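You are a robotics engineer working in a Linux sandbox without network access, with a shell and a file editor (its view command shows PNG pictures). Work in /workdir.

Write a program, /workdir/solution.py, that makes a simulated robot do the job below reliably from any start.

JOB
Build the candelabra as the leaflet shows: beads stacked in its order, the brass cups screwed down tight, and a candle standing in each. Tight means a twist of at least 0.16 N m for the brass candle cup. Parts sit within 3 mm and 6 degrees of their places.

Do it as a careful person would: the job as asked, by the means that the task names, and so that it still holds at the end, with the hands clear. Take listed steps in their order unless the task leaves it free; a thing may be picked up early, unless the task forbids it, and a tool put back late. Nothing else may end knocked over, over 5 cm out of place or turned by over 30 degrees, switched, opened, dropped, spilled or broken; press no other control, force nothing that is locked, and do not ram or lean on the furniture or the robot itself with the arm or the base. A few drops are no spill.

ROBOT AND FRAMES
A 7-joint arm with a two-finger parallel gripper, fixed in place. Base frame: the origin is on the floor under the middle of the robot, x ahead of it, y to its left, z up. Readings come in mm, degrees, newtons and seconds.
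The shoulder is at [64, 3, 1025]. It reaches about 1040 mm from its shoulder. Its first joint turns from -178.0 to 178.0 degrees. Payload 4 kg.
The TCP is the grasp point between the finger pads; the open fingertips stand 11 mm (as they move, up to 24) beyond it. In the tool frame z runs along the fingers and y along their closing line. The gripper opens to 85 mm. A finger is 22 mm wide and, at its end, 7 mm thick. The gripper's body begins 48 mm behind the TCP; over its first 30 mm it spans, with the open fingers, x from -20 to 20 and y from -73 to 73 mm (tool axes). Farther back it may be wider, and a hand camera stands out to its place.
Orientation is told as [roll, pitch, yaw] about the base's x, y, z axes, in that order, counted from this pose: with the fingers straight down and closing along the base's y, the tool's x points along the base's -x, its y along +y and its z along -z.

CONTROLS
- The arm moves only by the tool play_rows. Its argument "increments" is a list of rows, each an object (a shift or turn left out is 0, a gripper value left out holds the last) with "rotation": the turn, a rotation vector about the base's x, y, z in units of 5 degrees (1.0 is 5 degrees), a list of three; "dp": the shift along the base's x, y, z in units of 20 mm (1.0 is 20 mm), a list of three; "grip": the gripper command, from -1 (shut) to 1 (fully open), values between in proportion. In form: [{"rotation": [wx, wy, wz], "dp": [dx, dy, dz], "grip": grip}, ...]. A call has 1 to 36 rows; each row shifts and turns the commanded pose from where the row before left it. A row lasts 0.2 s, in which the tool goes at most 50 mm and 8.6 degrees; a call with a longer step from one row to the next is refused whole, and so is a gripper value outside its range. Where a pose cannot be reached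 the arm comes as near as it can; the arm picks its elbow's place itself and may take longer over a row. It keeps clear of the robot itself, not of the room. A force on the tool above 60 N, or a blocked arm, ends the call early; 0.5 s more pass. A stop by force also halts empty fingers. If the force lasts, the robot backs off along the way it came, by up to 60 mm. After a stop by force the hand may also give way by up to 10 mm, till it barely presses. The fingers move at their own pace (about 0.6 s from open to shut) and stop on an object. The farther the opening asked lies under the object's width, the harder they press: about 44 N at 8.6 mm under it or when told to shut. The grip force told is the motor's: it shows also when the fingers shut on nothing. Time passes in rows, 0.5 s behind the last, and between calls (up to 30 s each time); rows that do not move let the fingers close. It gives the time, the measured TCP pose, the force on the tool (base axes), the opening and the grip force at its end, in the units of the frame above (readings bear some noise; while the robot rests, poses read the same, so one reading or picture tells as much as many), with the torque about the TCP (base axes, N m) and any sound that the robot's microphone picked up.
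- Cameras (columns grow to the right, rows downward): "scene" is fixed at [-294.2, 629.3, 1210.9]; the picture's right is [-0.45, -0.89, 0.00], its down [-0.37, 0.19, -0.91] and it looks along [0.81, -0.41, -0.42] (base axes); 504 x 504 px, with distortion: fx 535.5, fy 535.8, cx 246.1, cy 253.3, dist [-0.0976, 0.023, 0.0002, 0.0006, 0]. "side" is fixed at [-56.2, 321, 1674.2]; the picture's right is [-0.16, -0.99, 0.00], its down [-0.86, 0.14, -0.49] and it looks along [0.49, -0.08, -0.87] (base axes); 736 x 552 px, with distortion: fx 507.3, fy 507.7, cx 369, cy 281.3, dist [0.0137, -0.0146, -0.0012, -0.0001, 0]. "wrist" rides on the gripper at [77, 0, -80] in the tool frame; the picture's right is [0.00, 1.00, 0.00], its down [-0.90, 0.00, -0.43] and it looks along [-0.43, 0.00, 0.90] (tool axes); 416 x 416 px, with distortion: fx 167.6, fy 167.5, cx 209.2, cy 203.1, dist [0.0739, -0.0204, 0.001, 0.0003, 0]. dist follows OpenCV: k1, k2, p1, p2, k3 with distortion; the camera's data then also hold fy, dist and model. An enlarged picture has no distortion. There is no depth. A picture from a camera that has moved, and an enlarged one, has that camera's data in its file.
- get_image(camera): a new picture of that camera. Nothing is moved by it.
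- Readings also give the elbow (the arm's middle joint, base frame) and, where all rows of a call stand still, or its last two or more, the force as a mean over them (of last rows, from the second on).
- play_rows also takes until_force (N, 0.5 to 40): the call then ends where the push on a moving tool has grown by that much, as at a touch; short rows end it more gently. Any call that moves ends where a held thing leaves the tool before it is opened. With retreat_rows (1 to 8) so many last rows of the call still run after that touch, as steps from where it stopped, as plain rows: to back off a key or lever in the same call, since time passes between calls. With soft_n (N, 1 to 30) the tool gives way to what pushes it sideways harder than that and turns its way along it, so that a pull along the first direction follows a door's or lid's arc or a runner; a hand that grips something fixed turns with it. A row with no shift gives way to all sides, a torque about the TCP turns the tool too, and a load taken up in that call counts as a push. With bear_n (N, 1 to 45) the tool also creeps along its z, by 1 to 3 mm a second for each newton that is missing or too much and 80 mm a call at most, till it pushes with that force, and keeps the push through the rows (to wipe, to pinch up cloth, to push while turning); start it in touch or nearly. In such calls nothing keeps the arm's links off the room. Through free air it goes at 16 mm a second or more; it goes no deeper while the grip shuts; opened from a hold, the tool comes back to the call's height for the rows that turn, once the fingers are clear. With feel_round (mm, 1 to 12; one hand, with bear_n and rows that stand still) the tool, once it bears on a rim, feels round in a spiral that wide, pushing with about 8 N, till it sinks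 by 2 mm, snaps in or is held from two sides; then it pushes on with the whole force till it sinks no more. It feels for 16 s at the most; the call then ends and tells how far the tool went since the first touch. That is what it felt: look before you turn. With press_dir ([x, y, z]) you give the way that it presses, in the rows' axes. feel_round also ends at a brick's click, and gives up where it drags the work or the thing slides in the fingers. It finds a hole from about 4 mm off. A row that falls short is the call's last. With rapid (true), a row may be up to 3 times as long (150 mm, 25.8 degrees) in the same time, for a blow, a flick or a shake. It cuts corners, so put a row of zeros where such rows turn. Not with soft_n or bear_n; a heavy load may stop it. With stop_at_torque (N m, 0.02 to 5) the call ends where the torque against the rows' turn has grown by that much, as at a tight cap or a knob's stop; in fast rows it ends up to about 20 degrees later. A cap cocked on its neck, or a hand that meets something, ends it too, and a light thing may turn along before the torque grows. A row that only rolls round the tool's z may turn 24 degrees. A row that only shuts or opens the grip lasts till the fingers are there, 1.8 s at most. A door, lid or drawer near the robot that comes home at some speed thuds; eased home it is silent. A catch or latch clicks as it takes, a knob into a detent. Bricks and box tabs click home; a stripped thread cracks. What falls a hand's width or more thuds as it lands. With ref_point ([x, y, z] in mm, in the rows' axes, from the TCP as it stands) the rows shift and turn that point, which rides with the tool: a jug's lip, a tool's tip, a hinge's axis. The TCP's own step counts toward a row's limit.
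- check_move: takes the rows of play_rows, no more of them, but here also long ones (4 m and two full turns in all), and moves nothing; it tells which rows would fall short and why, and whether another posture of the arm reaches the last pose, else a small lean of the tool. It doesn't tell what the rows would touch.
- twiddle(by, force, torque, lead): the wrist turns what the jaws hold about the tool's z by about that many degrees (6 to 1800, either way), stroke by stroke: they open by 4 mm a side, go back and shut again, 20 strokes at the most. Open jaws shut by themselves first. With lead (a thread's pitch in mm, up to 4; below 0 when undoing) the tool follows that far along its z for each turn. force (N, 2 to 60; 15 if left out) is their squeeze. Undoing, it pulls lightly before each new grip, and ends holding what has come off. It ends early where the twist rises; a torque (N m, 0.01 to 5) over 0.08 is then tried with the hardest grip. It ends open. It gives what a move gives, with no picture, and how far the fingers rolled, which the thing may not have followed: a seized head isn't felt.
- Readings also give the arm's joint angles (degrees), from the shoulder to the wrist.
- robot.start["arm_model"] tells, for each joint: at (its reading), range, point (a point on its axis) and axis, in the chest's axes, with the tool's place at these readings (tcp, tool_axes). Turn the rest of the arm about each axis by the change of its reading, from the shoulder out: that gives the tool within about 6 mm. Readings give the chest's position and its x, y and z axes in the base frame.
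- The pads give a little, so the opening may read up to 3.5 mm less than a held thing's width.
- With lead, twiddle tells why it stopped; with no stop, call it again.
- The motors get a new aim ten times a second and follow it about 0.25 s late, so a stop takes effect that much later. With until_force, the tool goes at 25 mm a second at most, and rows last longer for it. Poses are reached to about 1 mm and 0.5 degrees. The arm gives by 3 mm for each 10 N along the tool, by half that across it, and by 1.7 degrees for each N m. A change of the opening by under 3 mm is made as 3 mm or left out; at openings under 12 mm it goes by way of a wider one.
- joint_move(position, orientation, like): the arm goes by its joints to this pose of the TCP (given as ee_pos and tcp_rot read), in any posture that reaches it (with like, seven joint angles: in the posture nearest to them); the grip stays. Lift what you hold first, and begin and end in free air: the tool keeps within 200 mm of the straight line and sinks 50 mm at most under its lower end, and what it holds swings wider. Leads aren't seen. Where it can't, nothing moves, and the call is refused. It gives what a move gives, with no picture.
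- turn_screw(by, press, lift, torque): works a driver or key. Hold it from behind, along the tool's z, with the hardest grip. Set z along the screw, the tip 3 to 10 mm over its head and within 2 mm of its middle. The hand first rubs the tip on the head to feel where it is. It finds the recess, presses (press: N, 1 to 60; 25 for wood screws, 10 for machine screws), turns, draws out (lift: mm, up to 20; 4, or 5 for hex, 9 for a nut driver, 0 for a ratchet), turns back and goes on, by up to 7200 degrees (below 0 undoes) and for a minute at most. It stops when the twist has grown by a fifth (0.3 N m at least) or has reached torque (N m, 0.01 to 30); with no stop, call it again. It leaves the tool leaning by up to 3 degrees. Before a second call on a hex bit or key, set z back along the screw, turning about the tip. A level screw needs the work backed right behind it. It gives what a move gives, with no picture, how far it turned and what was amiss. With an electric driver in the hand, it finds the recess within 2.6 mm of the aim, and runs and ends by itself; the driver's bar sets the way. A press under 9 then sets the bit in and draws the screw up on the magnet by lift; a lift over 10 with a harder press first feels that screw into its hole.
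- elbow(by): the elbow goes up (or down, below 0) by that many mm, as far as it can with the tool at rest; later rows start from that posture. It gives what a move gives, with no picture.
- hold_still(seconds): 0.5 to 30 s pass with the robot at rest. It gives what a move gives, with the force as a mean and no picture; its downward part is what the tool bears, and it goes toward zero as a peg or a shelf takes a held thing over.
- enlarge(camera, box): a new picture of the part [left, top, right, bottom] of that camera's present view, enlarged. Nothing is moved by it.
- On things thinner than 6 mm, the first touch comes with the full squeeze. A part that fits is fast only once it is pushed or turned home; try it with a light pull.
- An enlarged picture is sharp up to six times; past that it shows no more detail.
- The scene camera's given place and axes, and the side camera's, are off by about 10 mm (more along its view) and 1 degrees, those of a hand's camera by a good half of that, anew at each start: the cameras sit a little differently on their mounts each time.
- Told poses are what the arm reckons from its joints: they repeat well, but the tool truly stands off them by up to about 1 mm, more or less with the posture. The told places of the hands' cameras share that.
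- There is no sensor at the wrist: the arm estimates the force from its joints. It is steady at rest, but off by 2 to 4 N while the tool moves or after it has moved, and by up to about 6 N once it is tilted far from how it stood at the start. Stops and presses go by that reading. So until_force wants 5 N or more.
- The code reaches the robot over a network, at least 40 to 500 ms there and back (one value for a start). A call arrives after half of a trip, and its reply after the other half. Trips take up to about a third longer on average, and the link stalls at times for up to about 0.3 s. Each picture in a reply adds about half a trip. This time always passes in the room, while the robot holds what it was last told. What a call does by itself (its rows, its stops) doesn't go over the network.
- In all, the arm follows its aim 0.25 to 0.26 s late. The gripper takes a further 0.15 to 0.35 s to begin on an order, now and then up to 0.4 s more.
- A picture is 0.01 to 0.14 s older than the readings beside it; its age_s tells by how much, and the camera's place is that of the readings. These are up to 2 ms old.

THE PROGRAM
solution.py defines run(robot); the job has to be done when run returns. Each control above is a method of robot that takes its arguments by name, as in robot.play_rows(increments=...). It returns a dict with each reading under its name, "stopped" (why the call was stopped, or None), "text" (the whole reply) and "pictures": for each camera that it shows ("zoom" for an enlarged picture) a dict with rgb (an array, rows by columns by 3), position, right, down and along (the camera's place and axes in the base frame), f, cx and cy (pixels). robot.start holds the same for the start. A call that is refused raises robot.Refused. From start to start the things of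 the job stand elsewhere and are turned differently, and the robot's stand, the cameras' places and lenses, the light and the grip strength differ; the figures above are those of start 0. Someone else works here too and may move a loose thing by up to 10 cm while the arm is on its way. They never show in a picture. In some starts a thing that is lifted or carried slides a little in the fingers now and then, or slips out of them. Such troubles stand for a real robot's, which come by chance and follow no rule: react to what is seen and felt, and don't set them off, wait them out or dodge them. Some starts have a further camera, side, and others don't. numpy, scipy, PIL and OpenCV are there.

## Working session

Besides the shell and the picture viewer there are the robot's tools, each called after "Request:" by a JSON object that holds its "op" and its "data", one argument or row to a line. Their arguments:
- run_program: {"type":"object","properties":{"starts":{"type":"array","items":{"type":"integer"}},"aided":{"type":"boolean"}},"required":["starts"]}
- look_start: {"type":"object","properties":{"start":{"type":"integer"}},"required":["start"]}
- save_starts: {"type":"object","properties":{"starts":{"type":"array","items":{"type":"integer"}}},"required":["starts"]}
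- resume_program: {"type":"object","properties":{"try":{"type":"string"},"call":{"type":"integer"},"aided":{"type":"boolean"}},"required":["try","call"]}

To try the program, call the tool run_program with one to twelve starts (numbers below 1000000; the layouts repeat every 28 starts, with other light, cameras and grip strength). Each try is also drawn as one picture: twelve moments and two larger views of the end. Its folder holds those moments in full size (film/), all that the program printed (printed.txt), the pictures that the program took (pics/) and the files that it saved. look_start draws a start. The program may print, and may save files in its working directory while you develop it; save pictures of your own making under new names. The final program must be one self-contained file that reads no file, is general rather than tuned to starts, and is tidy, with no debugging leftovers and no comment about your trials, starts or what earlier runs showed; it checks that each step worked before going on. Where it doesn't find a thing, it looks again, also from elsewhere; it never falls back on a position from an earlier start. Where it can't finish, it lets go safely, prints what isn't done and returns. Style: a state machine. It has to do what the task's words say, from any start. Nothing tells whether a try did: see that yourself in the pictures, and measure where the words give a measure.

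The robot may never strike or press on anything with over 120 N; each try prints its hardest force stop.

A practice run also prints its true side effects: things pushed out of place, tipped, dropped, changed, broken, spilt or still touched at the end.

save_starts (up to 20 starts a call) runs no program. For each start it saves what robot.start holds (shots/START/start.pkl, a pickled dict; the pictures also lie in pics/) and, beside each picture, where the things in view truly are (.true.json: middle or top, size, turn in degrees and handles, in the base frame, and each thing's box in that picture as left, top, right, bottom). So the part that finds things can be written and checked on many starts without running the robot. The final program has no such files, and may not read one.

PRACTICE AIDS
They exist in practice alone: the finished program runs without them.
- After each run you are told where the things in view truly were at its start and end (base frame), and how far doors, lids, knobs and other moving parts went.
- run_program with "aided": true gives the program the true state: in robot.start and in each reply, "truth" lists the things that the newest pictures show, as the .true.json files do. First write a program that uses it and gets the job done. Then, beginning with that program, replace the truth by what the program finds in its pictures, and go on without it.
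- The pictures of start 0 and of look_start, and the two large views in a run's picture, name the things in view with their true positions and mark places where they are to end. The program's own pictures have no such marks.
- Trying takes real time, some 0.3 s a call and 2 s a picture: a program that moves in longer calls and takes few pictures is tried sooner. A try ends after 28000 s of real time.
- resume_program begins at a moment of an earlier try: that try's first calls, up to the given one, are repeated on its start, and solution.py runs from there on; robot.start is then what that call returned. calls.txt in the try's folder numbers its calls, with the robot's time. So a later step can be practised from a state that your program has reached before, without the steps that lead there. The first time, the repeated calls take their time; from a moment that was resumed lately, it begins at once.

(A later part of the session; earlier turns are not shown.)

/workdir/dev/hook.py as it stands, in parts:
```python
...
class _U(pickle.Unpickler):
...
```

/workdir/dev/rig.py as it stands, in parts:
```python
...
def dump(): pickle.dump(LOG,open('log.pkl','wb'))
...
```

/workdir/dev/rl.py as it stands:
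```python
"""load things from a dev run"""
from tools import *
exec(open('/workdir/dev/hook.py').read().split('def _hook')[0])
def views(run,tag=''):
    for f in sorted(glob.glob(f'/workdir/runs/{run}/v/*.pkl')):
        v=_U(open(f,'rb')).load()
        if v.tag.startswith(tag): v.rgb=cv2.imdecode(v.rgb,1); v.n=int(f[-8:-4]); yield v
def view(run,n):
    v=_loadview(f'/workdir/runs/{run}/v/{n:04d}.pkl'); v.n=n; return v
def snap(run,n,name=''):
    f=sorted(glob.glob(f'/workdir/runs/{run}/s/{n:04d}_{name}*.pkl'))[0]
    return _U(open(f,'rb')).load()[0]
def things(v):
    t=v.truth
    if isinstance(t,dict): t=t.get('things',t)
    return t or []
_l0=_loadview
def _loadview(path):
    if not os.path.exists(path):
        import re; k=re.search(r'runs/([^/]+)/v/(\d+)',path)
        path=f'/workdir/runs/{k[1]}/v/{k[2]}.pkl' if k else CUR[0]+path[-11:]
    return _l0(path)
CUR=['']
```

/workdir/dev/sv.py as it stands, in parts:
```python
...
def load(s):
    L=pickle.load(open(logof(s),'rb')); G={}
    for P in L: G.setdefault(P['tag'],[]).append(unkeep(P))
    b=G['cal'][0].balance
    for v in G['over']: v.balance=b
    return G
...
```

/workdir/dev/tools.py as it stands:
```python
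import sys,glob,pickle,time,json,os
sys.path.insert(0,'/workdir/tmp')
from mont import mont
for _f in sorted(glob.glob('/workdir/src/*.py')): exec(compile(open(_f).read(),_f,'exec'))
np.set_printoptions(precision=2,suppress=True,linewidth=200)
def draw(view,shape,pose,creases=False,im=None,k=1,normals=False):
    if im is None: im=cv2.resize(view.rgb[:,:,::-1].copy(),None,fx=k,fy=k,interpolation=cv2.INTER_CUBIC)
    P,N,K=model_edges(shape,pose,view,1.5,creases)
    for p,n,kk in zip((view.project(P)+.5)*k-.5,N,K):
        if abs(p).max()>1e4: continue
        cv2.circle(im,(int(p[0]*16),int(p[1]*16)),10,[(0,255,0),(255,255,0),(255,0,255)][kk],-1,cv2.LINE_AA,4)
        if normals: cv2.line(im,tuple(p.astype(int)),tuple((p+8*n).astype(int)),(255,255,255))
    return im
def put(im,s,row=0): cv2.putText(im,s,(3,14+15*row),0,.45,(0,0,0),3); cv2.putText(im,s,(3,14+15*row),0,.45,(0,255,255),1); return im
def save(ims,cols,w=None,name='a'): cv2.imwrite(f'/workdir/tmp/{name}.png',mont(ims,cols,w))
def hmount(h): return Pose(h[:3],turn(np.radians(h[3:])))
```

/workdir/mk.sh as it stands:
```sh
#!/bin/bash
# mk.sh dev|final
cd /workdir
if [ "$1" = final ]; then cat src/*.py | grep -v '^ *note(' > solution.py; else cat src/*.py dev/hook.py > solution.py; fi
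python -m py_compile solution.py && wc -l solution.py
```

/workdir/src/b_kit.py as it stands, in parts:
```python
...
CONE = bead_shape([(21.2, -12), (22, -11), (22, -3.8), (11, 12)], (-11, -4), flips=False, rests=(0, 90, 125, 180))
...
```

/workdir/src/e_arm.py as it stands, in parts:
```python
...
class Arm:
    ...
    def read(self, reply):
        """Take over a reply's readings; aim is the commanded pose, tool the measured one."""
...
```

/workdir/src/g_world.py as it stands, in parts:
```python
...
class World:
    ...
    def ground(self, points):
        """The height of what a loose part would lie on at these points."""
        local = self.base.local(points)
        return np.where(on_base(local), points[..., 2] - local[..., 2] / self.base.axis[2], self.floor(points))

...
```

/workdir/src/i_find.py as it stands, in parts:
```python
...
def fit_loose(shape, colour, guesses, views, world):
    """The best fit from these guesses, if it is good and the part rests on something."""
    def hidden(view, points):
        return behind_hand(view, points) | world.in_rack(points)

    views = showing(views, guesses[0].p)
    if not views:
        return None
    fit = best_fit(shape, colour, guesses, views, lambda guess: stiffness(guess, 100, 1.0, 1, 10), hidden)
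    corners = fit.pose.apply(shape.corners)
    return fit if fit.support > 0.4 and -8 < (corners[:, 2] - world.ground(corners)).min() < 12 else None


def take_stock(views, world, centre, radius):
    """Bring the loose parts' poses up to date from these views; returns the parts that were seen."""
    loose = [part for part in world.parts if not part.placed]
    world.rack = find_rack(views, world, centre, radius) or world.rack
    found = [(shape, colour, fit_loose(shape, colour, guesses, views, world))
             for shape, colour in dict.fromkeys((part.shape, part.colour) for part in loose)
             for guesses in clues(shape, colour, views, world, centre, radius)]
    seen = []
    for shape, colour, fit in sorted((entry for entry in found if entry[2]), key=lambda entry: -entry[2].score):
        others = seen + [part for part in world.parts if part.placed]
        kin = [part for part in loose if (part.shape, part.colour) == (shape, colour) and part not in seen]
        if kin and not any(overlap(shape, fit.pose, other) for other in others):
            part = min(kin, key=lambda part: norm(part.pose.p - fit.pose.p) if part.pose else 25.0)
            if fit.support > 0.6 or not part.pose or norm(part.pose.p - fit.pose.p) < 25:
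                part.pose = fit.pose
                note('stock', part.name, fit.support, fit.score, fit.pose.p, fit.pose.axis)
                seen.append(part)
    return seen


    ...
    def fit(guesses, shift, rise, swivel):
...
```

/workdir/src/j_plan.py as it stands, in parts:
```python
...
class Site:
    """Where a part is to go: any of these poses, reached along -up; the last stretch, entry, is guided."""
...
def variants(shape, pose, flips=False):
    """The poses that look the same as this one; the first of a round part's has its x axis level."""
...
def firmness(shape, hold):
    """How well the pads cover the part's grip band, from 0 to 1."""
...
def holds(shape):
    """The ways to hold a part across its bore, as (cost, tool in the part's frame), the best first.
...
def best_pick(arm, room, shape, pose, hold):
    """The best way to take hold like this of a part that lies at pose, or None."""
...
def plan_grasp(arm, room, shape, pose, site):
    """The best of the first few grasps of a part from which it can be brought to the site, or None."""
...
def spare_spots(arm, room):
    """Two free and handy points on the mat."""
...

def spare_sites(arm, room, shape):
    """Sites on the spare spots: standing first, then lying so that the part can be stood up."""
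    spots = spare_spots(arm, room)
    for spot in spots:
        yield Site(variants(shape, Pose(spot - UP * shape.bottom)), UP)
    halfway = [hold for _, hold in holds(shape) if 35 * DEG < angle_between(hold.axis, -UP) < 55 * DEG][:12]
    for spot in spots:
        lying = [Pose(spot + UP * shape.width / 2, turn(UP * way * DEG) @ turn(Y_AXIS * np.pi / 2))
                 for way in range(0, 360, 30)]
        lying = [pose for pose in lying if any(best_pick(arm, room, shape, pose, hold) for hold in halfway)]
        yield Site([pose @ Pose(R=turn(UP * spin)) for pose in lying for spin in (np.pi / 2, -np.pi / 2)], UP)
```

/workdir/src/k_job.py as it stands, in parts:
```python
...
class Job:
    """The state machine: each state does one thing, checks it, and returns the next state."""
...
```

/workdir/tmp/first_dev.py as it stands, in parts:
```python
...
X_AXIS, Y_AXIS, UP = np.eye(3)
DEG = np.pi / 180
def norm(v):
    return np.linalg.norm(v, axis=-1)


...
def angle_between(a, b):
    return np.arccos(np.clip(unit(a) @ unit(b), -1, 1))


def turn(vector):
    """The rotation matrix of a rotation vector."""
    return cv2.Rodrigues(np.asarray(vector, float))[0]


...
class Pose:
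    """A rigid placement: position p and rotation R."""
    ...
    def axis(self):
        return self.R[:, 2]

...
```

```bash
cd /workdir; sed -n '1030,1100p;1270,1285p' runs/021_start10/log.txt | cut -c1-230; sed -n 485,535p runs/021_start10/log.txt | cut -c1-200
```

```text
#554 picture look candle
  . stock candle 0.97 49.69 [509.34 123.47 805.21] [-0. -0.  1.]
  . stock candle 0.85 36.13 [473.04 165.27 805.17] [0. 0. 1.]
    cpu 1.5
--- pick candle on the medium rod (call 554, t 1177.0)
  . grasp 0.3 0.0 [ 0.    0.   38.24] 20.3
#555 play_rows 14 t=1182.2 p=[473.2, 165.9, 929.2] r=[0.3, -0.2, 175.6] F=[1.6, -0.5, 0.9] M=[0.09, 0.39, -0.13] w=38.4 g=0.0 q=[32, 26, 15, 97, -7, 59, -19]  
#556 picture pick candle
  . confirm 0.88 [473.12 165.49 805.46] [ 0.08  0.22  0.29  0.32 -0.22 -0.  ]
#557 play_rows 1 t=1183.3 p=[473.1, 165.6, 929.7] r=[-0.2, -0.1, 176.1] F=[0.9, -0.6, 0.5] M=[0.19, 0.27, -0.12] w=38.4 g=0.0 q=[32, 25, 14, 97, -7, 58, -18]  
#558 play_rows 22 t=1188.3 p=[473.1, 164.7, 843.7] r=[-0.2, -0.1, 176.1] F=[0.7, 0.0, 0.6] M=[0.06, 0.26, -0.1] w=38.0 g=0.0 q=[30, 33, 12, 104, -10, 45, -16]  {'until_force': 9.0}
#559 play_rows 1 t=1189.6 p=[473.1, 164.8, 844.0] r=[-0.2, -0.1, 176.2] F=[0.9, 0.0, 1.0] M=[0.08, 0.28, -0.09] w=22.1 g=29.4 q=[30, 33, 12, 104, -10, 45, -16] {'mean force': [0.76, 0.07, 0.71]} 
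#560 play_rows 3 t=1190.8 p=[472.6, 165.3, 879.3] r=[-0.2, -0.1, 176.2] F=[-0.1, -0.8, -1.3] M=[0.18, 0.19, -0.3] w=22.1 g=29.3 q=[31, 29, 13, 102, -9, 50, -17]  
    cpu 0.3
--- carry candle on the medium rod (call 560, t 1190.8)
#561 play_rows 12 t=1194.2 p=[652.6, 229.3, 1013.6] r=[0.0, 0.1, -164.4] F=[1.4, 0.7, 0.7] M=[0.0, 0.29, -0.03] w=22.1 g=29.5 q=[24, 50, 11, 36, -8, 95, -2]  
#562 picture carry candle
  . held 42.48 0.67 [-0.25 -0.11 -0.13  0.12  0.06 -0.  ] 48.94 0.83 [ 3.49  0.06 -5.61  0.3  -2.49  0.  ]
#563 picture carry candle
  . base [-0.28  0.33 -0.11 -0.01 -0.   -0.11]
#564 play_rows 1 t=1196.0 p=[646.4, 228.3, 1005.3] r=[0.2, 2.6, -164.4] F=[0.9, -1.6, -1.8] M=[0.29, 0.26, 0.02] w=22.1 g=30.1 q=[25, 46, 11, 45, -8, 87, -2]  
#565 picture carry candle
  . held 45.66 0.8 [ 0.37  0.12  0.15  0.08 -0.53  0.  ] 47.06 0.81 [ 0.26  0.11  0.6   0.08 -0.44  0.  ]
#566 picture carry candle
  . base [ 0.04  0.18  0.12 -0.01 -0.   -0.1 ]
    cpu 1.1
--- stand candle on the medium rod (call 566, t 1196.0)
#567 play_rows 2 t=1197.8 p=[646.4, 228.0, 988.9] r=[0.5, 3.2, -164.5] F=[1.8, -0.8, -0.4] M=[0.22, 0.15, -0.09] w=22.1 g=29.4 q=[26, 45, 11, 49, -7, 83, -2]  
#568 play_rows 1 t=1198.6 p=[646.7, 227.6, 989.0] r=[0.2, 3.1, -164.5] F=[2.8, 0.0, -0.3] M=[0.34, 0.19, -0.08] w=22.1 g=29.5 q=[26, 45, 11, 49, -7, 83, -2]  
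#569 play_rows 11 t=1201.6 p=[646.8, 227.5, 978.0] r=[0.2, 3.3, -164.5] F=[3.1, -0.1, 1.7] M=[0.55, 0.05, -0.03] w=22.1 g=29.8 q=[26, 45, 11, 51, -7, 81, -2]  {'until_force': 6.0}
  . entered 7.17
#570 play_rows 11 t=1204.2 p=[647.0, 227.4, 972.0] r=[0.2, 3.3, -164.5] F=[3.0, -0.5, -0.4] M=[0.66, -0.08, -0.06] w=22.1 g=30.0 q=[26, 45, 11, 52, -7, 80, -2] {'stopped': 'stopped in row 10: the force on the tool changed by as mu
  . stood 7.13
!!! it doesn't go down into the cup
    cpu 0.0
--- recover candle on the medium rod (call 570, t 1204.2)
#571 play_rows 4 t=1205.8 p=[645.3, 227.2, 1049.8] r=[0.7, 2.1, -164.5] F=[0.4, -1.7, -0.9] M=[0.24, 0.13, -0.12] w=22.1 g=30.2 q=[25, 46, 11, 36, -7, 96, -3]  
    cpu 0.0
--- carry candle on the medium rod (call 571, t 1205.8)
#572 play_rows 3 t=1207.4 p=[644.9, 227.6, 1004.9] r=[0.4, 2.7, -164.5] F=[2.2, -1.5, -0.2] M=[0.19, 0.42, -0.19] w=22.1 g=30.3 q=[25, 45, 10, 46, -7, 86, -2]  
#573 picture carry candle
  . held 47.76 0.83 [ 0.3  -0.03  0.08 -0.12  0.93 -0.  ] 46.82 0.84 [ 0.19 -0.03  0.42 -0.11  1.1   0.  ]
#574 picture carry candle
  . base [-0.07  0.48 -0.   -0.01 -0.01 -0.13]
    cpu 0.5
--- stand candle on the medium rod (call 574, t 1207.4)
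#575 play_rows 2 t=1209.2 p=[646.4, 227.9, 990.5] r=[0.5, 2.1, -164.5] F=[2.4, -1.6, 1.5] M=[0.22, 0.15, -0.12] w=22.1 g=30.2 q=[25, 46, 10, 47, -7, 85, -2]  
#576 play_rows 1 t=1210.0 p=[647.2, 228.2, 990.0] r=[0.4, 1.9, -164.5] F=[3.0, -1.9, 2.8] M=[0.3, 0.09, -0.12] w=22.1 g=29.7 q=[25, 47, 10, 46, -7, 86, -2]  
#577 play_rows 11 t=1212.9 p=[647.4, 228.5, 976.2] r=[0.5, 2.0, -164.6] F=[5.0, 0.0, 0.2] M=[0.06, 0.09, -0.04] w=22.1 g=29.7 q=[25, 47, 10, 49, -7, 83, -2]  {'until_force': 6.0}
  . entered 9.17
#578 play_rows 10 t=1215.1 p=[647.2, 228.6, 972.2] r=[0.6, 2.3, -164.6] F=[4.1, -0.7, 0.8] M=[0.13, 0.18, -0.1] w=22.1 g=29.9 q=[26, 46, 10, 50, -7, 82, -2] {'stopped': 'stopped in row 8: the force on the tool changed by as much a
  . stood 7.13
!!! it doesn't go down into the cup
    cpu 0.0
--- recover candle on the medium rod (call 578, t 1215.1)
#579 play_rows 4 t=1216.7 p=[644.9, 228.0, 1050.0] r=[-0.4, 1.4, -164.1] F=[0.1, -0.3, 1.0] M=[0.1, 0.11, -0.11] w=22.1 g=29.8 q=[24, 47, 10, 34, -7, 98, -2]  
    cpu 0.0
--- carry candle on the medium rod (call 579, t 1216.7)
#580 play_rows 3 t=1218.3 p=[645.6, 227.5, 1005.5] r=[-0.2, 1.9, -164.1] F=[1.4, -0.1, -3.2] M=[0.15, 0.34, -0.08] w=22.1 g=29.8 q=[24, 46, 9, 44, -7, 88, -2]  
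#581 picture carry candle
  . held 48.02 0.83 [ 0.35  0.06  0.1  -0.13  0.88 -0.  ] 48.45 0.81 [ 0.36  0.07  0.29 -0.12  1.05  0.  ]
#582 picture carry candle
  . base [-0.09  0.31 -0.11 -0.02 -0.01 -0.14]
    cpu 0.5
--- stand candle on the medium rod (call 582, t 1218.3)
#583 play_rows 2 t=1220.1 p=[646.8, 227.4, 990.2] r=[-0.3, 1.3, -164.6] F=[3.1, -0.7, 0.4] M=[0.22, 0.25, -0.05] w=22.1 g=30.1 q=[24, 47, 9, 45, -7, 87, -2]  
#584 play_rows 1 t=1220.9 p=[646.7, 228.2, 990.2] r=[0.2, 1.1, -164.6] F=[3.2, -1.8, 2.1] M=[0.37, 0.07, -0.07] w=22.1 g=30.2 q=[25, 47, 9, 45, -7, 87, -3]  
#585 play_rows 10 t=1223.6 p=[647.5, 228.2, 976.2] r=[0.2, 1.1, -164.6] F=[5.3, -0.7, -1.1] M=[0.27, 0.0, -0.03] w=22.1 g=30.1 q=[25, 48, 9, 47, -7, 85, -2]  {'until_force': 6.0}
  . entered 9.01
#586 play_rows 10 t=1225.8 p=[647.3, 228.2, 972.1] r=[0.3, 1.3, -164.7] F=[4.5, -0.8, -0.8] M=[0.22, 0.15, -0.07] w=22.1 g=29.9 q=[25, 47, 9, 48, -6, 84, -3] {'stopped': 'stopped in row 8: the force on the tool changed by as much 
  . stood 7.19
  . entered 8.28
#659 play_rows 10 t=1335.1 p=[650.5, 226.5, 971.4] r=[-0.3, -8.2, 119.9] F=[1.8, -0.6, 0.4] M=[0.18, 0.31, 0.0] w=22.1 g=29.9 q=[20, 51, 11, 42, -16, 90, -73] {'stopped': 'stopped in row 10: the force on the tool changed by as muc
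  . stood 2.82
    cpu 0.0
--- let_go candle on the medium rod (call 659, t 1335.1)
#660 play_rows 1 t=1336.3 p=[650.5, 226.6, 971.3] r=[-0.3, -8.2, 119.9] F=[1.6, -0.6, 0.2] M=[0.17, 0.32, -0.01] w=33.6 g=0.0 q=[20, 51, 11, 42, -16, 90, -73] {'mean force': [1.69, -0.63, 0.11]} 
#661 play_rows 4 t=1337.8 p=[650.1, 228.3, 1053.8] r=[0.2, -7.8, 120.3] F=[-0.6, -2.7, -1.7] M=[0.54, 0.13, -0.11] w=33.6 g=0.0 q=[19, 54, 11, 20, -17, 108, -77]  
    cpu 0.0
--- check candle on the medium rod (call 661, t 1337.8)
#662 picture check candle
  . seated 0.96 [ 0.14  0.03  0.99 -0.09  0.09  0.  ]
    cpu 0.0
--- choose candle on the medium rod (call 662, t 1337.8)
    cpu 0.0
--- look candle on the tall rod (call 662, t 1337.8)
#663 play_rows 5 t=1340.6 p=[512.0, 113.0, 987.5] r=[0.2, 0.2, 105.8] F=[0.0, -0.2, -1.2] M=[0.07, 0.18, -0.11] w=85.3 g=0.1 q=[26, 24, 17, 87, -7, 70, -82]  
  . seated 0.85 [ 0.1   0.01  0.64 -0.1   0.13 -0.  ]
    cpu 0.0
--- choose orange disc on the tall rod (call 244, t 447.1)
    cpu 0.0
--- look white hexagon on the medium rod (call 244, t 447.1)
#245 play_rows 9 t=450.0 p=[533.7, 105.7, 893.4] r=[-0.1, -0.1, -167.4] F=[2.0, -1.4, -1.2] M=[0.19, 0.47, 0.07] w=85.3 g=0.1 q=[9, 33, -6, 92, 4, 56, -3]  
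#246 picture look white hexagon
#247 play_rows 10 t=453.2 p=[493.5, 40.8, 863.4] r=[-29.2, 25.9, -174.5] F=[-0.7, -3.3, -0.2] M=[0.44, 0.05, -0.03] w=85.3 g=0.0 q=[-53, 40, -47, 122, -27, 18, 54]  
#248 picture look white hexagon
  . stock candle 0.92 50.51 [508.27 123.72 806.12] [-0. -0.  1.]
  . stock candle 0.94 44.21 [472.42 164.05 800.61] [-0. -0.  1.]
!!! it isn't where it was
    cpu 4.3
--- recover white hexagon on the medium rod (call 248, t 453.2)
    cpu 0.0
--- look white hexagon on the medium rod (call 248, t 453.2)
    cpu 0.0
--- search white hexagon on the medium rod (call 248, t 453.2)
#249 elbow 0 t=459.9 p=[493.4, 40.8, 863.9] r=[-29.1, 25.9, -174.5] F=[-0.2, -2.7, -0.3] M=[0.42, -0.01, 0.1] w=85.3 g=0.1 q=[-31, 31, -14, 123, -63, 33, 88] {'out of reach, approached as fa': 'row 1'
#250 play_rows 3 t=461.1 p=[488.9, -15.8, 972.1] r=[-29.0, 25.7, -174.0] F=[0.9, -2.4, 0.7] M=[0.28, 0.37, 0.1] w=85.3 g=0.1 q=[-34, 19, -7, 112, -45, 55, 69]  
#251 picture search white hexagon
#252 play_rows 5 t=463.5 p=[572.0, 114.6, 1009.7] r=[0.1, -0.1, -167.5] F=[0.2, -0.5, -0.8] M=[0.09, 0.1, -0.01] w=85.3 g=0.0 q=[24, 32, 20, 72, -11, 79, 8]  
#253 picture search white hexagon
  . stock cup 0.87 50.79 [334.42 137.42 753.71] [-0.79 -0.62  0.01]
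  . stock candle 0.93 48.66 [508.16 123.82 806.05] [ 0. -0.  1.]
  . stock candle 0.88 44.45 [471.85 165.63 805.21] [-0.    0.01  1.  ]
  . stock candle 0.75 29.04 [435.42 207.64 805.98] [ 0.01 -0.01  1.  ]
  . stock white hexagon 0.54 3.45 [571.55 -96.99 757.72] [ 0.71  0.66 -0.22]
    cpu 6.2
--- look white hexagon on the medium rod (call 253, t 463.5)
#254 play_rows 6 t=472.4 p=[565.1, -100.2, 884.0] r=[0.1, -0.1, -145.7] F=[0.9, -1.1, -0.8] M=[0.21, 0.27, -0.07] w=85.3 g=0.0 q=[-2, 37, 15, 87, -10, 58, 54]  
#255 picture look white hexagon
#256 play_rows 5 t=474.8 p=[502.4, -143.8, 851.9] r=[0.0, 38.0, -145.5] F=[0.0, -3.5, -0.1] M=[0.46, 0.07, 0.08] w=85.3 g=0.0 q=[-66, 40, -36, 118, -41, 22, 112]  
#257 picture look white hexagon
!!! it isn't where it was
    cpu 2.1
--- recover white hexagon on the medium rod (call 257, t 474.8)
    cpu 0.0
--- look white hexagon on the medium rod (call 257, t 474.8)
    cpu 0.0
--- search white hexagon on the medium rod (call 257, t 474.8)
#258 play_rows 3 t=478.1 p=[468.4, -166.8, 968.3] r=[0.3, 37.9, -145.7] F=[1.2, -2.0, 1.1] M=[0.24, 0.29, 0.04] w=85.3 g=0.1 q=[-72, 23, -33, 112, -36, 45, 102]  
#259 picture search white hexagon
#260 play_rows 5 t=480.4 p=[596.7, -78.2, 1000.5] r=[0.0, -0.1, -145.9] F=[-1.0, -1.0, 0.8] M=[0.16, -0.07, -0.08] w=85.3 g=0.0 q=[-8, 34, 0, 68, 0, 78, 42]  
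#261 picture search white hexagon
#262 play_rows 4 t=485.3 p=[716.5, 5.3, 1044.9] r=[-0.2, 21.8, -139.2] F=[-0.5, -1.5, -0.8] M=[0.21, 0.06, -0.08] w=85.3 g=0.0 q=[-11, 39, -8, 56, -11, 71, 48]  
#263 picture search white hexagon
#264 picture search white hexagon
#265 play_rows 5 t=488.2 p=[540.6, 26.1, 1044.9] r=[0.0, 22.0, -139.2] F=[0.7, -2.5, 2.0] M=[0.31, 0.27, 0.03] w=85.3 g=0.1 q=[-16, 14, -11, 95, -16, 57, 54]  
#266 picture search white hexagon
#267 picture search white hexagon
```

```bash
cd /workdir; grep -n "white hexagon 0" runs/021_start10/log.txt | cut -c1-150; cd dev; python - <<'E'
from rl import *
for n in (246,248,251,253,255,257):
    v=view('021_start10',n); print(n,v.subject,[(t['name'],t['centre']) for t in things(v) if 'white' in t['name']])
ims=[put(view('021_start10',n).rgb[:,:,::-1].copy(),str(n)) for n in (246,248,251,253,255,257)]
save(ims,3,400)
E
```

```text
51:  . stock white hexagon 0.9 81.94 [147.25 531.1  759.35] [ 0.05 -0.    1.  ]
284:  . stock white hexagon 0.91 83.8 [147.49 531.13 758.63] [0.04 0.02 1.  ]
411:  . stock white hexagon 0.76 18.07 [541.42 107.09 767.37] [0.43 0.9  0.  ]
512:  . stock white hexagon 0.54 3.45 [571.55 -96.99 757.72] [ 0.71  0.66 -0.22]
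551:  . stock white hexagon 0.92 86.34 [147.41 531.26 759.6 ] [0.04 0.01 1.  ]
565:  . stock white hexagon 0.99 95.03 [147.78 531.04 758.8 ] [-0.03 -0.02  1.  ]
246 [541.42 107.09 767.37] [('white hexagon bead', [149.0, 531.0, 759.0])]
248 [541.42 107.09 767.37] [('white hexagon bead', [149.0, 531.0, 759.0])]
251 [541.42 107.09 767.37] [('white hexagon bead', [149.0, 531.0, 759.0])]
253 [541.42 107.09 767.37] [('white hexagon bead', [149.0, 531.0, 759.0])]
255 [571.55 -96.99 757.72] [('white hexagon bead', [149.0, 531.0, 759.0])]
257 [571.55 -96.99 757.72] [('white hexagon bead', [149.0, 531.0, 759.0])]
```

View /workdir/tmp/a.png

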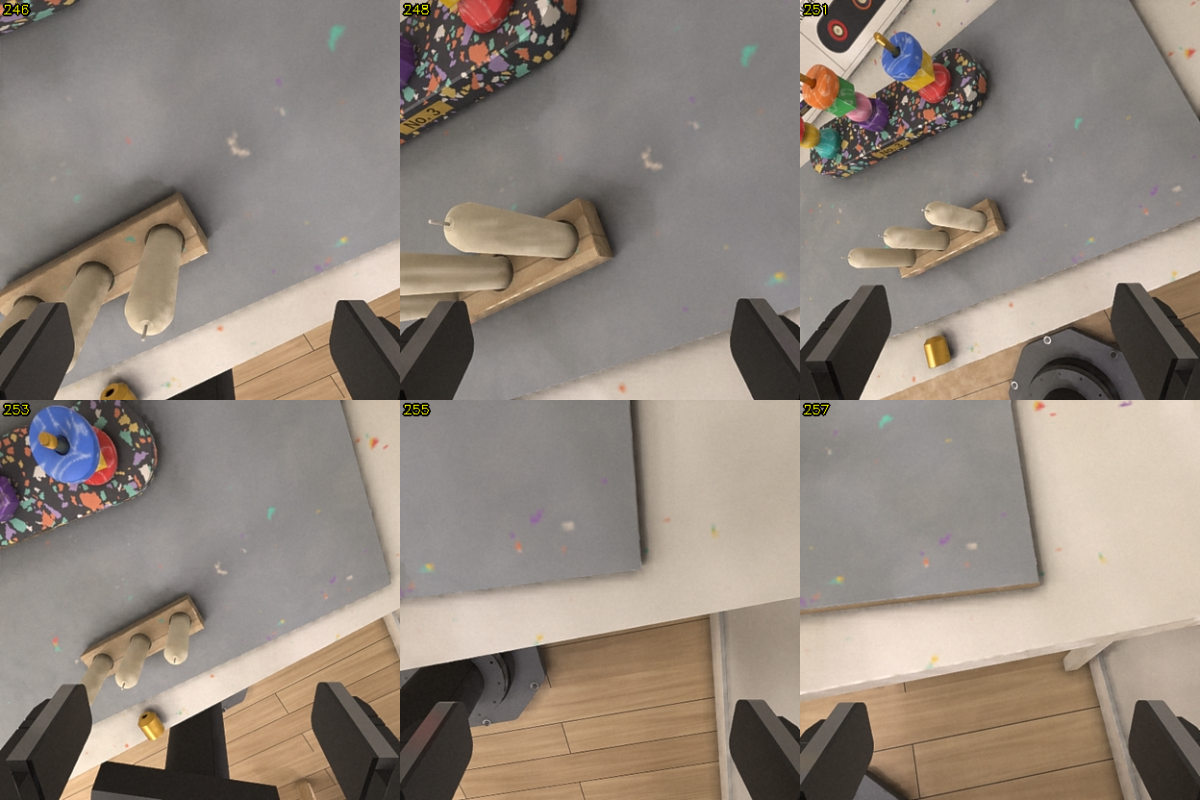

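```bash
cd /workdir/dev; cat > t29.py <<'E'
from rl import *
from rl import _U
import re
rows=[]
for run in sys.argv[1:]:
    truth={}; 
    for l in open(f'../runs/{run}/log.txt'):
        if ' picture ' in l:
            n=int(l.split()[0][1:]); v=_U(open(f'../runs/{run}/v/{n:04d}.pkl','rb')).load(); T=things(v)
            for nm in {t['name'] for t in T}: truth[nm]=[t for t in T if t['name']==nm]
        m=re.match(r'  \. stock ([a-z ]+) ([\d.]+) ([-\d.]+) \[([^\]]+)\]',l)
        if m:
            p=np.array(m[4].split(),float); nm=m[1]
            c=[np.array(t.get('centre',t.get('middle',[0,0,0]))) for k,ts in truth.items() for t in ts if (nm in k and not (nm=='candle' and ('cup' in k or 'rack' in k or 'base' in k)))]
            d=min((norm((x-p)[:2]) for x in c),default=999)
            rows.append((run,n,nm,float(m[2]),float(m[3]),d))
print(list(truth))
pickle.dump(rows,open('../tmp/stock.pkl','wb'))
for nm in sorted({r[2] for r in rows}):
    good=np.array([r[3:5] for r in rows if r[2]==nm and r[5]<12]); bad=[(r[0][4:],r[1],r[3],r[4],round(r[5])) for r in rows if r[2]==nm and r[5]>=12]
    print(nm,len(good),'sup',np.percentile(good[:,0],[0,5]),'score',np.percentile(good[:,1],[0,2,5,50]),'bad',bad[:14],len(bad))
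E
python t29.py $(cd ../runs; ls -d 021_*)
```

```text
['blue disc bead', 'yellow ball bead', 'red cone bead', 'purple hexagon bead', 'teal cone bead', 'blue ball bead', 'green cube bead', 'orange disc bead', 'yellow cube bead', 'red disc bead', 'candelabra base', 'white hexagon bead', 'candle', 'pink ball bead']
blue ball 31 sup [0.74 0.86] score [28.39 41.1  54.45 69.26] bad [] 0
blue disc 31 sup [0.52 0.81] score [ 9.92 23.14 45.44 77.99] bad [] 0
candle 162 sup [0.49 0.81] score [ 4.49 15.35 22.76 43.54] bad [] 0Traceback (most recent call last):
  File "/workdir/dev/t29.py", line 21, in <module>
    print(nm,len(good),'sup',np.percentile(good[:,0],[0,5]),'score',np.percentile(good[:,1],[0,2,5,50]),'bad',bad[:14],len(bad))
                                           ~~~~^^^^^
IndexError: too many indices for array: array is 1-dimensional, but 2 were indexed
```

```bash
cd /workdir/dev; python - <<'E'
import pickle,numpy as np
rows=pickle.load(open('../tmp/stock.pkl','rb'))
for nm in sorted({r[2] for r in rows}):
    if nm=='cup': print(sorted((r[4],r[3]) for r in rows if r[2]==nm)[:25]); continue
    good=np.array([r[3:5] for r in rows if r[2]==nm and r[5]<12]); bad=[(r[0][4:],r[1],r[3],r[4],round(r[5])) for r in rows if r[2]==nm and r[5]>=12]
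    print(nm,len(good),'sup',np.percentile(good[:,0],[0,5]).round(2),'score',np.percentile(good[:,1],[0,2,5,50]).round(),'bad',bad[:14],len(bad))
E
```

```text
blue ball 31 sup [0.74 0.86] score [28. 41. 54. 69.] bad [] 0
blue disc 31 sup [0.52 0.81] score [10. 23. 45. 78.] bad [] 0
candle 162 sup [0.49 0.81] score [ 4. 15. 23. 44.] bad [] 0
[(9.42, 0.56), (11.43, 0.57), (11.73, 0.49), (12.61, 0.56), (13.44, 0.46), (14.61, 0.61), (16.66, 0.65), (16.81, 0.51), (18.39, 0.53), (19.51, 0.54), (19.69, 0.54), (19.8, 0.57), (20.85, 0.69), (21.94, 0.68), (23.73, 0.71), (23.95, 0.62), (24.47, 0.6), (24.68, 0.7), (24.91, 0.73), (25.04, 0.75), (26.72, 0.67), (26.98, 0.69), (27.11, 0.7), (27.31, 0.65), (27.59, 0.83)]
green cube 34 sup [0.78 0.84] score [62. 62. 62. 74.] bad [] 0
orange disc 29 sup [0.79 0.85] score [69. 71. 72. 91.] bad [] 0
pink ball 24 sup [0.57 0.64] score [33. 38. 46. 77.] bad [] 0
purple hexagon 25 sup [0.41 0.75] score [ 4. 30. 59. 70.] bad [] 0
red cone 27 sup [0.86 0.91] score [67. 69. 73. 85.] bad [] 0
red disc 28 sup [0.55 0.83] score [37. 51. 66. 86.] bad [] 0
teal cone 36 sup [0.59 0.82] score [34. 52. 60. 73.] bad [] 0
white hexagon 26 sup [0.71 0.8 ] score [60. 63. 67. 87.] bad [('start10', 207, 0.76, 18.07, 578), ('start10', 253, 0.54, 3.45, 757)] 2
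yellow ball 42 sup [0.86 0.93] score [55. 58. 60. 80.] bad [] 0
yellow cube 38 sup [0.81 0.86] score [36. 40. 43. 80.] bad [] 0
```

```bash
cd /workdir; python - <<'E'
p='src/i_find.py'; s=open(p).read()
s=s.replace('''    return fit if fit.support > 0.4 and -8 < (corners[:, 2] - world.ground(corners)).min() < 12 else None
''','''    good = fit.support > 0.4 and fit.score > (25 if colour == "white" else 0)
    return fit if good and -8 < (corners[:, 2] - world.ground(corners)).min() < 12 else None
''')
s=s.replace('''            if fit.support > 0.6 or not part.pose or norm(part.pose.p - fit.pose.p) < 25:
''','''            if not part.pose or norm(part.pose.p - fit.pose.p) < (150 if fit.support > 0.6 else 25):
''')
open(p,'w').write(s)
E
./mk.sh dev; ls runs/021_start23/s | grep pick | sed -n 6p; ls runs/021_start15/s | grep pick | sed -n 2p; sed -n '146,152p' runs/021_start23/calls.txt; sed -n '57,61p' runs/021_start15/calls.txt; cat dev/resume.txt
```

```text
2165 solution.py
0149_pick.pkl
0059_pick.pkl
146 270.5 s play_rows
147 270.6 s enlarge
148 273.4 s play_rows
149 273.4 s enlarge
150 291.0 s play_rows
151 291.1 s enlarge
152 293.4 s play_rows
57 112.7 s enlarge
58 115.9 s play_rows
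59 116.0 s enlarge
60 126.3 s play_rows
61 126.3 s enlarge
/workdir/runs/021_start19/s/0381_choose.pkl
```

```bash
cd /workdir; printf '%s\n' /workdir/runs/021_start23/s/0149_pick.pkl /workdir/runs/021_start15/s/0059_pick.pkl > dev/resume.txt; cat > dev/extra.py <<'E'
for p in job.world.parts:
    if p.name=='cup': p.colour='gold'
def _stop(self): return None
_stop.__name__='choose'
Job.choose=_stop
E
```

```text
(no output)
```

Request:
{"op": "resume_program", "data": {
  "try": "021_start15",
  "call": 59
}}

```text
start 15: the program ran to its end; ended at 638 s after 188 calls; force stops 0; side effects: none; picture: runs/028_start15/film.png
truly, at the start (base frame, mm): candelabra base middle [653.0, 322.0, 827.0], turned -45.0 degrees; teal cone bead middle [981.0, 62.0, 757.0], turned 138.0 degrees; yellow ball bead middle [899.0, 13.0, 763.0], turned 26.0 degrees; red disc bead middle [412.0, 409.0, 757.0], turned 3.0 degrees; purple hexagon bead middle [491.0, 173.0, 759.0], turned 164.0 degrees; pink ball bead middle [383.0, 308.0, 763.0], turned -104.0 degrees; green cube bead middle [793.0, 313.0, 762.0], turned 23.0 degrees; orange disc bead middle [485.0, 366.0, 757.0], turned -167.0 degrees; blue ball bead middle [324.0, 282.0, 756.0], turned 112.0 degrees; red cone bead middle [530.0, 75.0, 757.0], turned 171.0 degrees; yellow cube bead middle [598.0, 257.0, 762.0], turned 51.0 degrees; blue disc bead middle [810.0, 148.0, 757.0], turned 64.0 degrees; white hexagon bead middle [189.0, 420.0, 755.0], turned -44.0 degrees; candle middle [578.0, 170.0, 805.0], turned -45.0 degrees; candle middle [617.0, 131.0, 805.0], turned -45.0 degrees; candle middle [656.0, 92.0, 805.0], turned -45.0 degrees
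truly, at the end (base frame, mm): candelabra base middle [653.0, 322.0, 827.0], turned -45.0 degrees; teal cone bead middle [745.0, -70.0, 761.0], turned -175.0 degrees; yellow ball bead middle [899.0, 13.0, 763.0], turned 26.0 degrees; red disc bead middle [412.0, 409.0, 757.0], turned 3.0 degrees; purple hexagon bead middle [491.0, 173.0, 759.0], turned 164.0 degrees; pink ball bead middle [383.0, 308.0, 763.0], turned -104.0 degrees; green cube bead middle [793.0, 313.0, 762.0], turned 23.0 degrees; orange disc bead middle [485.0, 366.0, 757.0], turned -167.0 degrees; blue ball bead middle [323.0, 282.0, 756.0], turned 112.0 degrees; red cone bead middle [530.0, 75.0, 757.0], turned 171.0 degrees; yellow cube bead middle [598.0, 257.0, 762.0], turned 51.0 degrees; blue disc bead middle [810.0, 148.0, 757.0], turned 64.0 degrees; white hexagon bead middle [189.0, 420.0, 755.0], turned -44.0 degrees; candle middle [578.0, 170.0, 805.0], turned -45.0 degrees; candle middle [617.0, 131.0, 805.0], turned -45.0 degrees; candle middle [656.0, 92.0, 805.0], turned -45.0 degrees
Not done: teal cone on the short rod, purple hexagon on the tall rod, red cone on the medium rod, yellow ball on the short rod, pink ball on the tall rod, yellow cube on the medium rod, red disc on the short rod, green cube on the tall rod, blue disc on the medium rod, orange disc on the tall rod, white hexagon on the medium rod, blue ball on the tall rod, cup on the short rod, cup on the medium rod, cup on the tall rod, candle on the short rod, candle on the medium rod, candle on the tall rod
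t 637.8 calls 247 cpu 187
```

Request:
{"op": "resume_program", "data": {
  "try": "021_start23",
  "call": 149
}}

```text
start 23: the program ran to its end; ended at 344 s after 33 calls; force stops 0; side effects: none; picture: runs/029_start23/film.png
truly, at the start (base frame, mm): candelabra base middle [501.0, 366.0, 827.0], turned 141.0 degrees; teal cone bead middle [431.0, 257.0, 761.0], turned 61.0 degrees; yellow ball bead middle [735.0, 90.0, 763.0], turned 130.0 degrees; red disc bead middle [196.0, 635.0, 755.0], turned 24.0 degrees; purple hexagon bead middle [775.0, 139.0, 759.0], turned -22.0 degrees; pink ball bead middle [304.0, 599.0, 763.0], turned 9.0 degrees; green cube bead middle [707.0, 230.0, 762.0], turned -83.0 degrees; orange disc bead middle [100.0, 487.0, 757.0], turned 141.0 degrees; blue ball bead middle [134.0, 546.0, 763.0], turned 166.0 degrees; red cone bead middle [518.0, 218.0, 761.0], turned 59.0 degrees; yellow cube bead middle [323.0, 132.0, 755.0], turned -43.0 degrees; blue disc bead middle [553.0, -42.0, 757.0], turned -77.0 degrees; white hexagon bead middle [333.0, 366.0, 759.0], turned -169.0 degrees; candle middle [418.0, 195.0, 805.0], turned -43.0 degrees; candle middle [458.0, 157.0, 805.0], turned -43.0 degrees; candle middle [499.0, 120.0, 805.0], turned -43.0 degrees
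truly, at the end (base frame, mm): candelabra base middle [501.0, 366.0, 827.0], turned 141.0 degrees; teal cone bead middle [578.0, 303.0, 793.0], turned 53.0 degrees; yellow ball bead middle [579.0, 303.0, 819.0], turned 162.0 degrees; red disc bead middle [196.0, 635.0, 755.0], turned 24.0 degrees; purple hexagon bead middle [502.0, 365.0, 791.0], turned 23.0 degrees; pink ball bead middle [501.0, 366.0, 815.0], turned -9.0 degrees; green cube bead middle [707.0, 230.0, 762.0], turned -83.0 degrees; orange disc bead middle [100.0, 487.0, 757.0], turned 141.0 degrees; blue ball bead middle [134.0, 546.0, 763.0], turned 166.0 degrees; red cone bead middle [424.0, 428.0, 793.0], turned 85.0 degrees; yellow cube bead middle [424.0, 429.0, 818.0], turned 51.0 degrees; blue disc bead middle [553.0, -42.0, 757.0], turned -77.0 degrees; white hexagon bead middle [333.0, 366.0, 759.0], turned -169.0 degrees; candle middle [418.0, 195.0, 805.0], turned -43.0 degrees; candle middle [458.0, 157.0, 805.0], turned -43.0 degrees; candle middle [499.0, 120.0, 805.0], turned -43.0 degrees
done: yellow cube on the medium rod
Not done: red disc on the short rod, green cube on the tall rod, blue disc on the medium rod, orange disc on the tall rod, white hexagon on the medium rod, blue ball on the tall rod, cup on the short rod, cup on the medium rod, cup on the tall rod, candle on the short rod, candle on the medium rod, candle on the tall rod
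t 344.3 calls 182 cpu 16
```

```bash
cd /workdir; grep -E '^(---|!!!|  \. )' runs/028_start15/log.txt | grep -v "stock \(yellow\|blue\|red\|purple\|candle\)" | cut -c1-130 | head -70
```

```text
--- pick teal cone on the short rod (call 59, t 0)
--- haul teal cone on the short rod (call 59, t 0)
  . confirm 0.94 [998.43 -30.54 756.59] [-0.18 -0.09  0.42  0.89 -0.68  0.  ]
--- put_down teal cone on the short rod (call 65, t 132.2)
--- let_go teal cone on the short rod (call 67, t 142.6)
--- recover teal cone on the short rod (call 69, t 144.9)
--- look teal cone on the short rod (call 69, t 144.9)
  . stock teal cone 1.0 71.35 [741.06 -32.28 764.41] [-0.32  0.72 -0.61]
--- pick teal cone on the short rod (call 74, t 152.8)
  . grasp 4.35 110.0 [  0.   -14.83 -12.9 ] 0.0
  . confirm 0.97 [741.14 -32.29 764.85] [ 0.07 -0.01  0.44  1.    0.72  0.  ]
--- carry teal cone on the short rod (call 80, t 172.6)
  . held 27 0.77 [0.3 0.1 0.1 0.4] 27 0.75 [0.  0.1 0.6 0.7] 30 0.82 [0.6 0.1 0.  0.7] 32 0.84 [0.3 0.1 0.4 1.4]
--- set_down teal cone on the short rod (call 82, t 179.6)
--- let_go teal cone on the short rod (call 84, t 182.4)
--- recover teal cone on the short rod (call 86, t 184.9)
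--- look teal cone on the short rod (call 86, t 184.9)
  . stock teal cone 0.98 90.59 [742.02 -71.32 760.56] [-0.01 -0.02 -1.  ]
--- pick teal cone on the short rod (call 91, t 191.9)
  . grasp 4.76 130.0 [  0.   -12.09 -17.64] 0.0
  . confirm 0.97 [742.16 -71.18 760.82] [ 0.15  0.14  0.26  1.23 -1.12 -0.  ]
--- carry teal cone on the short rod (call 97, t 222.0)
  . held 21 0.6 [-0.1  0.1 -0.1  0.4] 24 0.65 [-1.2  0.1  1.4 -0. ] 24 0.65 [-1.1  0.1  1.2  0.1] 24 0.64 [-0.9  0.1  0.9  0.3]
--- set_down teal cone on the short rod (call 99, t 226.6)
--- let_go teal cone on the short rod (call 101, t 229.5)
--- recover teal cone on the short rod (call 103, t 231.6)
--- look teal cone on the short rod (call 103, t 231.6)
  . stock teal cone 0.98 92.68 [739.08 -70.23 760.12] [-0.   -0.03 -1.  ]
--- pick teal cone on the short rod (call 107, t 236.6)
  . grasp 4.78 130.0 [  0.   -12.09 -17.64] 0.0
  . confirm 0.96 [739.22 -70.04 760.4 ] [ 0.14  0.19  0.27  1.81 -1.03  0.  ]
--- carry teal cone on the short rod (call 113, t 267.2)
  . held 17 0.54 [-0.8  0.  -0.3 -1.1] 20 0.65 [-2.1  0.1  1.6 -1.7] 30 0.79 [-1.6  0.1 -0.2  0.2] 30 0.79 [-1.6  0.1  0.1  1. ]
--- set_down teal cone on the short rod (call 116, t 274.3)
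--- let_go teal cone on the short rod (call 118, t 277.3)
--- recover teal cone on the short rod (call 120, t 280.0)
--- look teal cone on the short rod (call 120, t 280.0)
  . stock teal cone 1.0 92.24 [746.61 -70.29 760.01] [ 0.01 -0.03 -1.  ]
--- pick teal cone on the short rod (call 124, t 285.0)
  . grasp 4.79 130.0 [  0.   -12.09 -17.64] 0.0
  . confirm 0.89 [746.79 -70.08 760.42] [ 0.18  0.21  0.41  1.99 -1.48  0.  ]
--- carry teal cone on the short rod (call 131, t 319.1)
  . held 8 0.49 [-0.4  0.1 -0.2 -0.7] 15 0.64 [-2.4  0.1  2.6 -0.7] 15 0.63 [-1.9  0.1  1.4 -0.6] 19 0.67 [-1.2  0.1  1.7  4.7]
--- set_down teal cone on the short rod (call 134, t 327.2)
--- let_go teal cone on the short rod (call 136, t 330.2)
--- recover teal cone on the short rod (call 138, t 332.6)
--- look teal cone on the short rod (call 138, t 332.6)
  . stock teal cone 1.0 96.43 [737.35 -69.45 760.45] [ 0.02 -0.02 -1.  ]
--- pick teal cone on the short rod (call 142, t 337.7)
  . grasp 4.81 130.0 [  0.   -12.09 -17.64] 0.0
  . confirm 0.95 [737.35 -69.34 760.67] [-0.    0.12  0.22  1.11  0.12  0.  ]
--- carry teal cone on the short rod (call 149, t 374.9)
  . held 31 0.82 [-0.2  0.1 -0.1  0.1] 31 0.81 [-0.5  0.1  0.4 -0.1] 31 0.81 [-0.4  0.1  0.2  0.1] 31 0.8 [-0.4  0.1  0.5  1.7]
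--- set_down teal cone on the short rod (call 152, t 383.3)
--- let_go teal cone on the short rod (call 154, t 386.6)
--- recover teal cone on the short rod (call 156, t 388.7)
--- look teal cone on the short rod (call 156, t 388.7)
  . stock teal cone 0.99 61.94 [750.44 -75.67 764.35] [-0.73  0.31 -0.61]
--- pick teal cone on the short rod (call 160, t 393.7)
  . grasp 4.62 90.0 [  0.   -17.58  -7.5 ] 0.0
  . confirm 0.98 [750.47 -75.6  764.8 ] [ 0.03  0.07  0.45  0.38  0.54 -0.  ]
--- carry teal cone on the short rod (call 167, t 416.9)
  . held 53 0.82 [-0.6  0.  -0.4  0.5] 48 0.8 [-0.3  0.  -0.8 -0.2] 57 0.85 [-1.   0.  -0.1  0.1] 57 0.84 [-0.9  0.  -0.1 -0.1]
--- set_down teal cone on the short rod (call 169, t 424.7)
--- let_go teal cone on the short rod (call 171, t 427.8)
--- recover teal cone on the short rod (call 173, t 430.6)
--- look teal cone on the short rod (call 173, t 430.6)
  . stock teal cone 0.99 92.71 [741.92 -69.92 760.39] [-0.   -0.04 -1.  ]
--- pick teal cone on the short rod (call 177, t 435.1)
  . grasp 4.79 130.0 [  0.   -12.09 -17.64] 0.0
```

```bash
cd /workdir; python - <<'E'
p='src/j_plan.py'; s=open(p).read()
a=s.index("def spare_sites(arm, room, shape):")
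s=s[:a]+'''def spare_sites(arm, room, shape):
    """Sites on the spare spots, the best first: standing, tilted so that it falls upright, or lying handily."""
    def resting(spot, tilt):
        turns = [turn(UP * way * DEG) @ turn(Y_AXIS * tilt * DEG) for way in range(0, 360, 30)]
        return [Pose(spot - UP * (shape.corners @ R[2]).min(), R) for R in turns]

    def site(poses):
        return Site([pose @ Pose(R=turn(UP * spin)) for pose in poses for spin in (np.pi / 2, -np.pi / 2)], UP)

    spots = spare_spots(arm, room)
    for spot in spots:
        yield Site(variants(shape, Pose(spot - UP * shape.bottom)), UP)
    standing, lying = (35, 125) if shape is CONE else (0, 90)
    if standing:
        for spot in spots:
            yield site(resting(spot, standing))
    halfway = [hold for _, hold in holds(shape)
               if abs(angle_between(hold.axis, -UP) / DEG - (standing + lying) / 2) < 11][:12]
    for spot in spots:
        yield site([pose for pose in resting(spot, lying)
                    if any(best_pick(arm, room, shape, pose, hold) for hold in halfway)])
'''
open(p,'w').write(s)
E
./mk.sh dev; cd dev; cat > t28.py <<'E'
from rl import *
from rl import _U
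for run,n in [('028_start15',74),('028_start15',91),('028_start15',160)]:
    job=snap(run,n,'pick'); arm=job.arm; part=job.part; shape=part.shape
    room=job.room(part); t=time.time()
    print(run,n,part.name,part.pose.p,part.pose.axis)
    for i,site in enumerate(itertools.chain([job.step.site(job.world.base)],spare_sites(arm,room,shape))):
        g=plan_grasp(arm,room,shape,part.pose,site)
        print(i,len(site.poses),g and (round(g.cost,1),round(np.degrees(np.arctan2(g.hold.axis[1],-g.hold.axis[2]))),g.hold.p,firmness(shape,g.hold)),round(time.time()-t,1))
E
python t28.py
```

```text
2175 solution.py
028_start15 74 teal cone [741.06 -32.28 764.41] [-0.32  0.72 -0.61]
0 24 None 1.3
1 24 None 5.1
2 24 None 8.9
3 24 (np.float64(5.2), 110, array([  0.  , -17.89,  -9.75]), np.float64(0.9606823625843517)) 9.5
4 24 (np.float64(5.7), 90, array([  0.  , -17.58,  -7.5 ]), 1.0) 10.4
5 16 (np.float64(4.2), 110, array([  0.  , -14.83, -12.9 ]), 1.0) 11.0
6 14 (np.float64(4.1), 110, array([  0.  , -14.83, -12.9 ]), 1.0) 11.7
028_start15 91 teal cone [742.02 -71.32 760.56] [-0.01 -0.02 -1.  ]
0 24 None 0.3
1 24 None 9.5
2 24 None 18.2
3 24 None 27.0
4 24 None 35.8
5 16 (np.float64(4.2), 130, array([  0.  , -12.09, -17.64]), 1.0) 36.1
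6 14 (np.float64(4.2), 130, array([  0.  , -12.09, -17.64]), 1.0) 36.5
028_start15 160 teal cone [750.44 -75.67 764.35] [-0.73  0.31 -0.61]
0 24 None 0.3
1 24 None 2.4
2 24 None 4.4
3 24 (np.float64(4.9), 100, array([  0.  , -17.31, -10.55]), np.float64(0.9975483208602848)) 4.6
4 24 (np.float64(5.0), 90, array([  0.  , -17.58,  -7.5 ]), 1.0) 4.9
5 16 (np.float64(4.5), 90, array([  0.  , -17.58,  -7.5 ]), 1.0) 5.2
6 14 (np.float64(4.5), 90, array([  0.  , -17.58,  -7.5 ]), 1.0) 5.6
```

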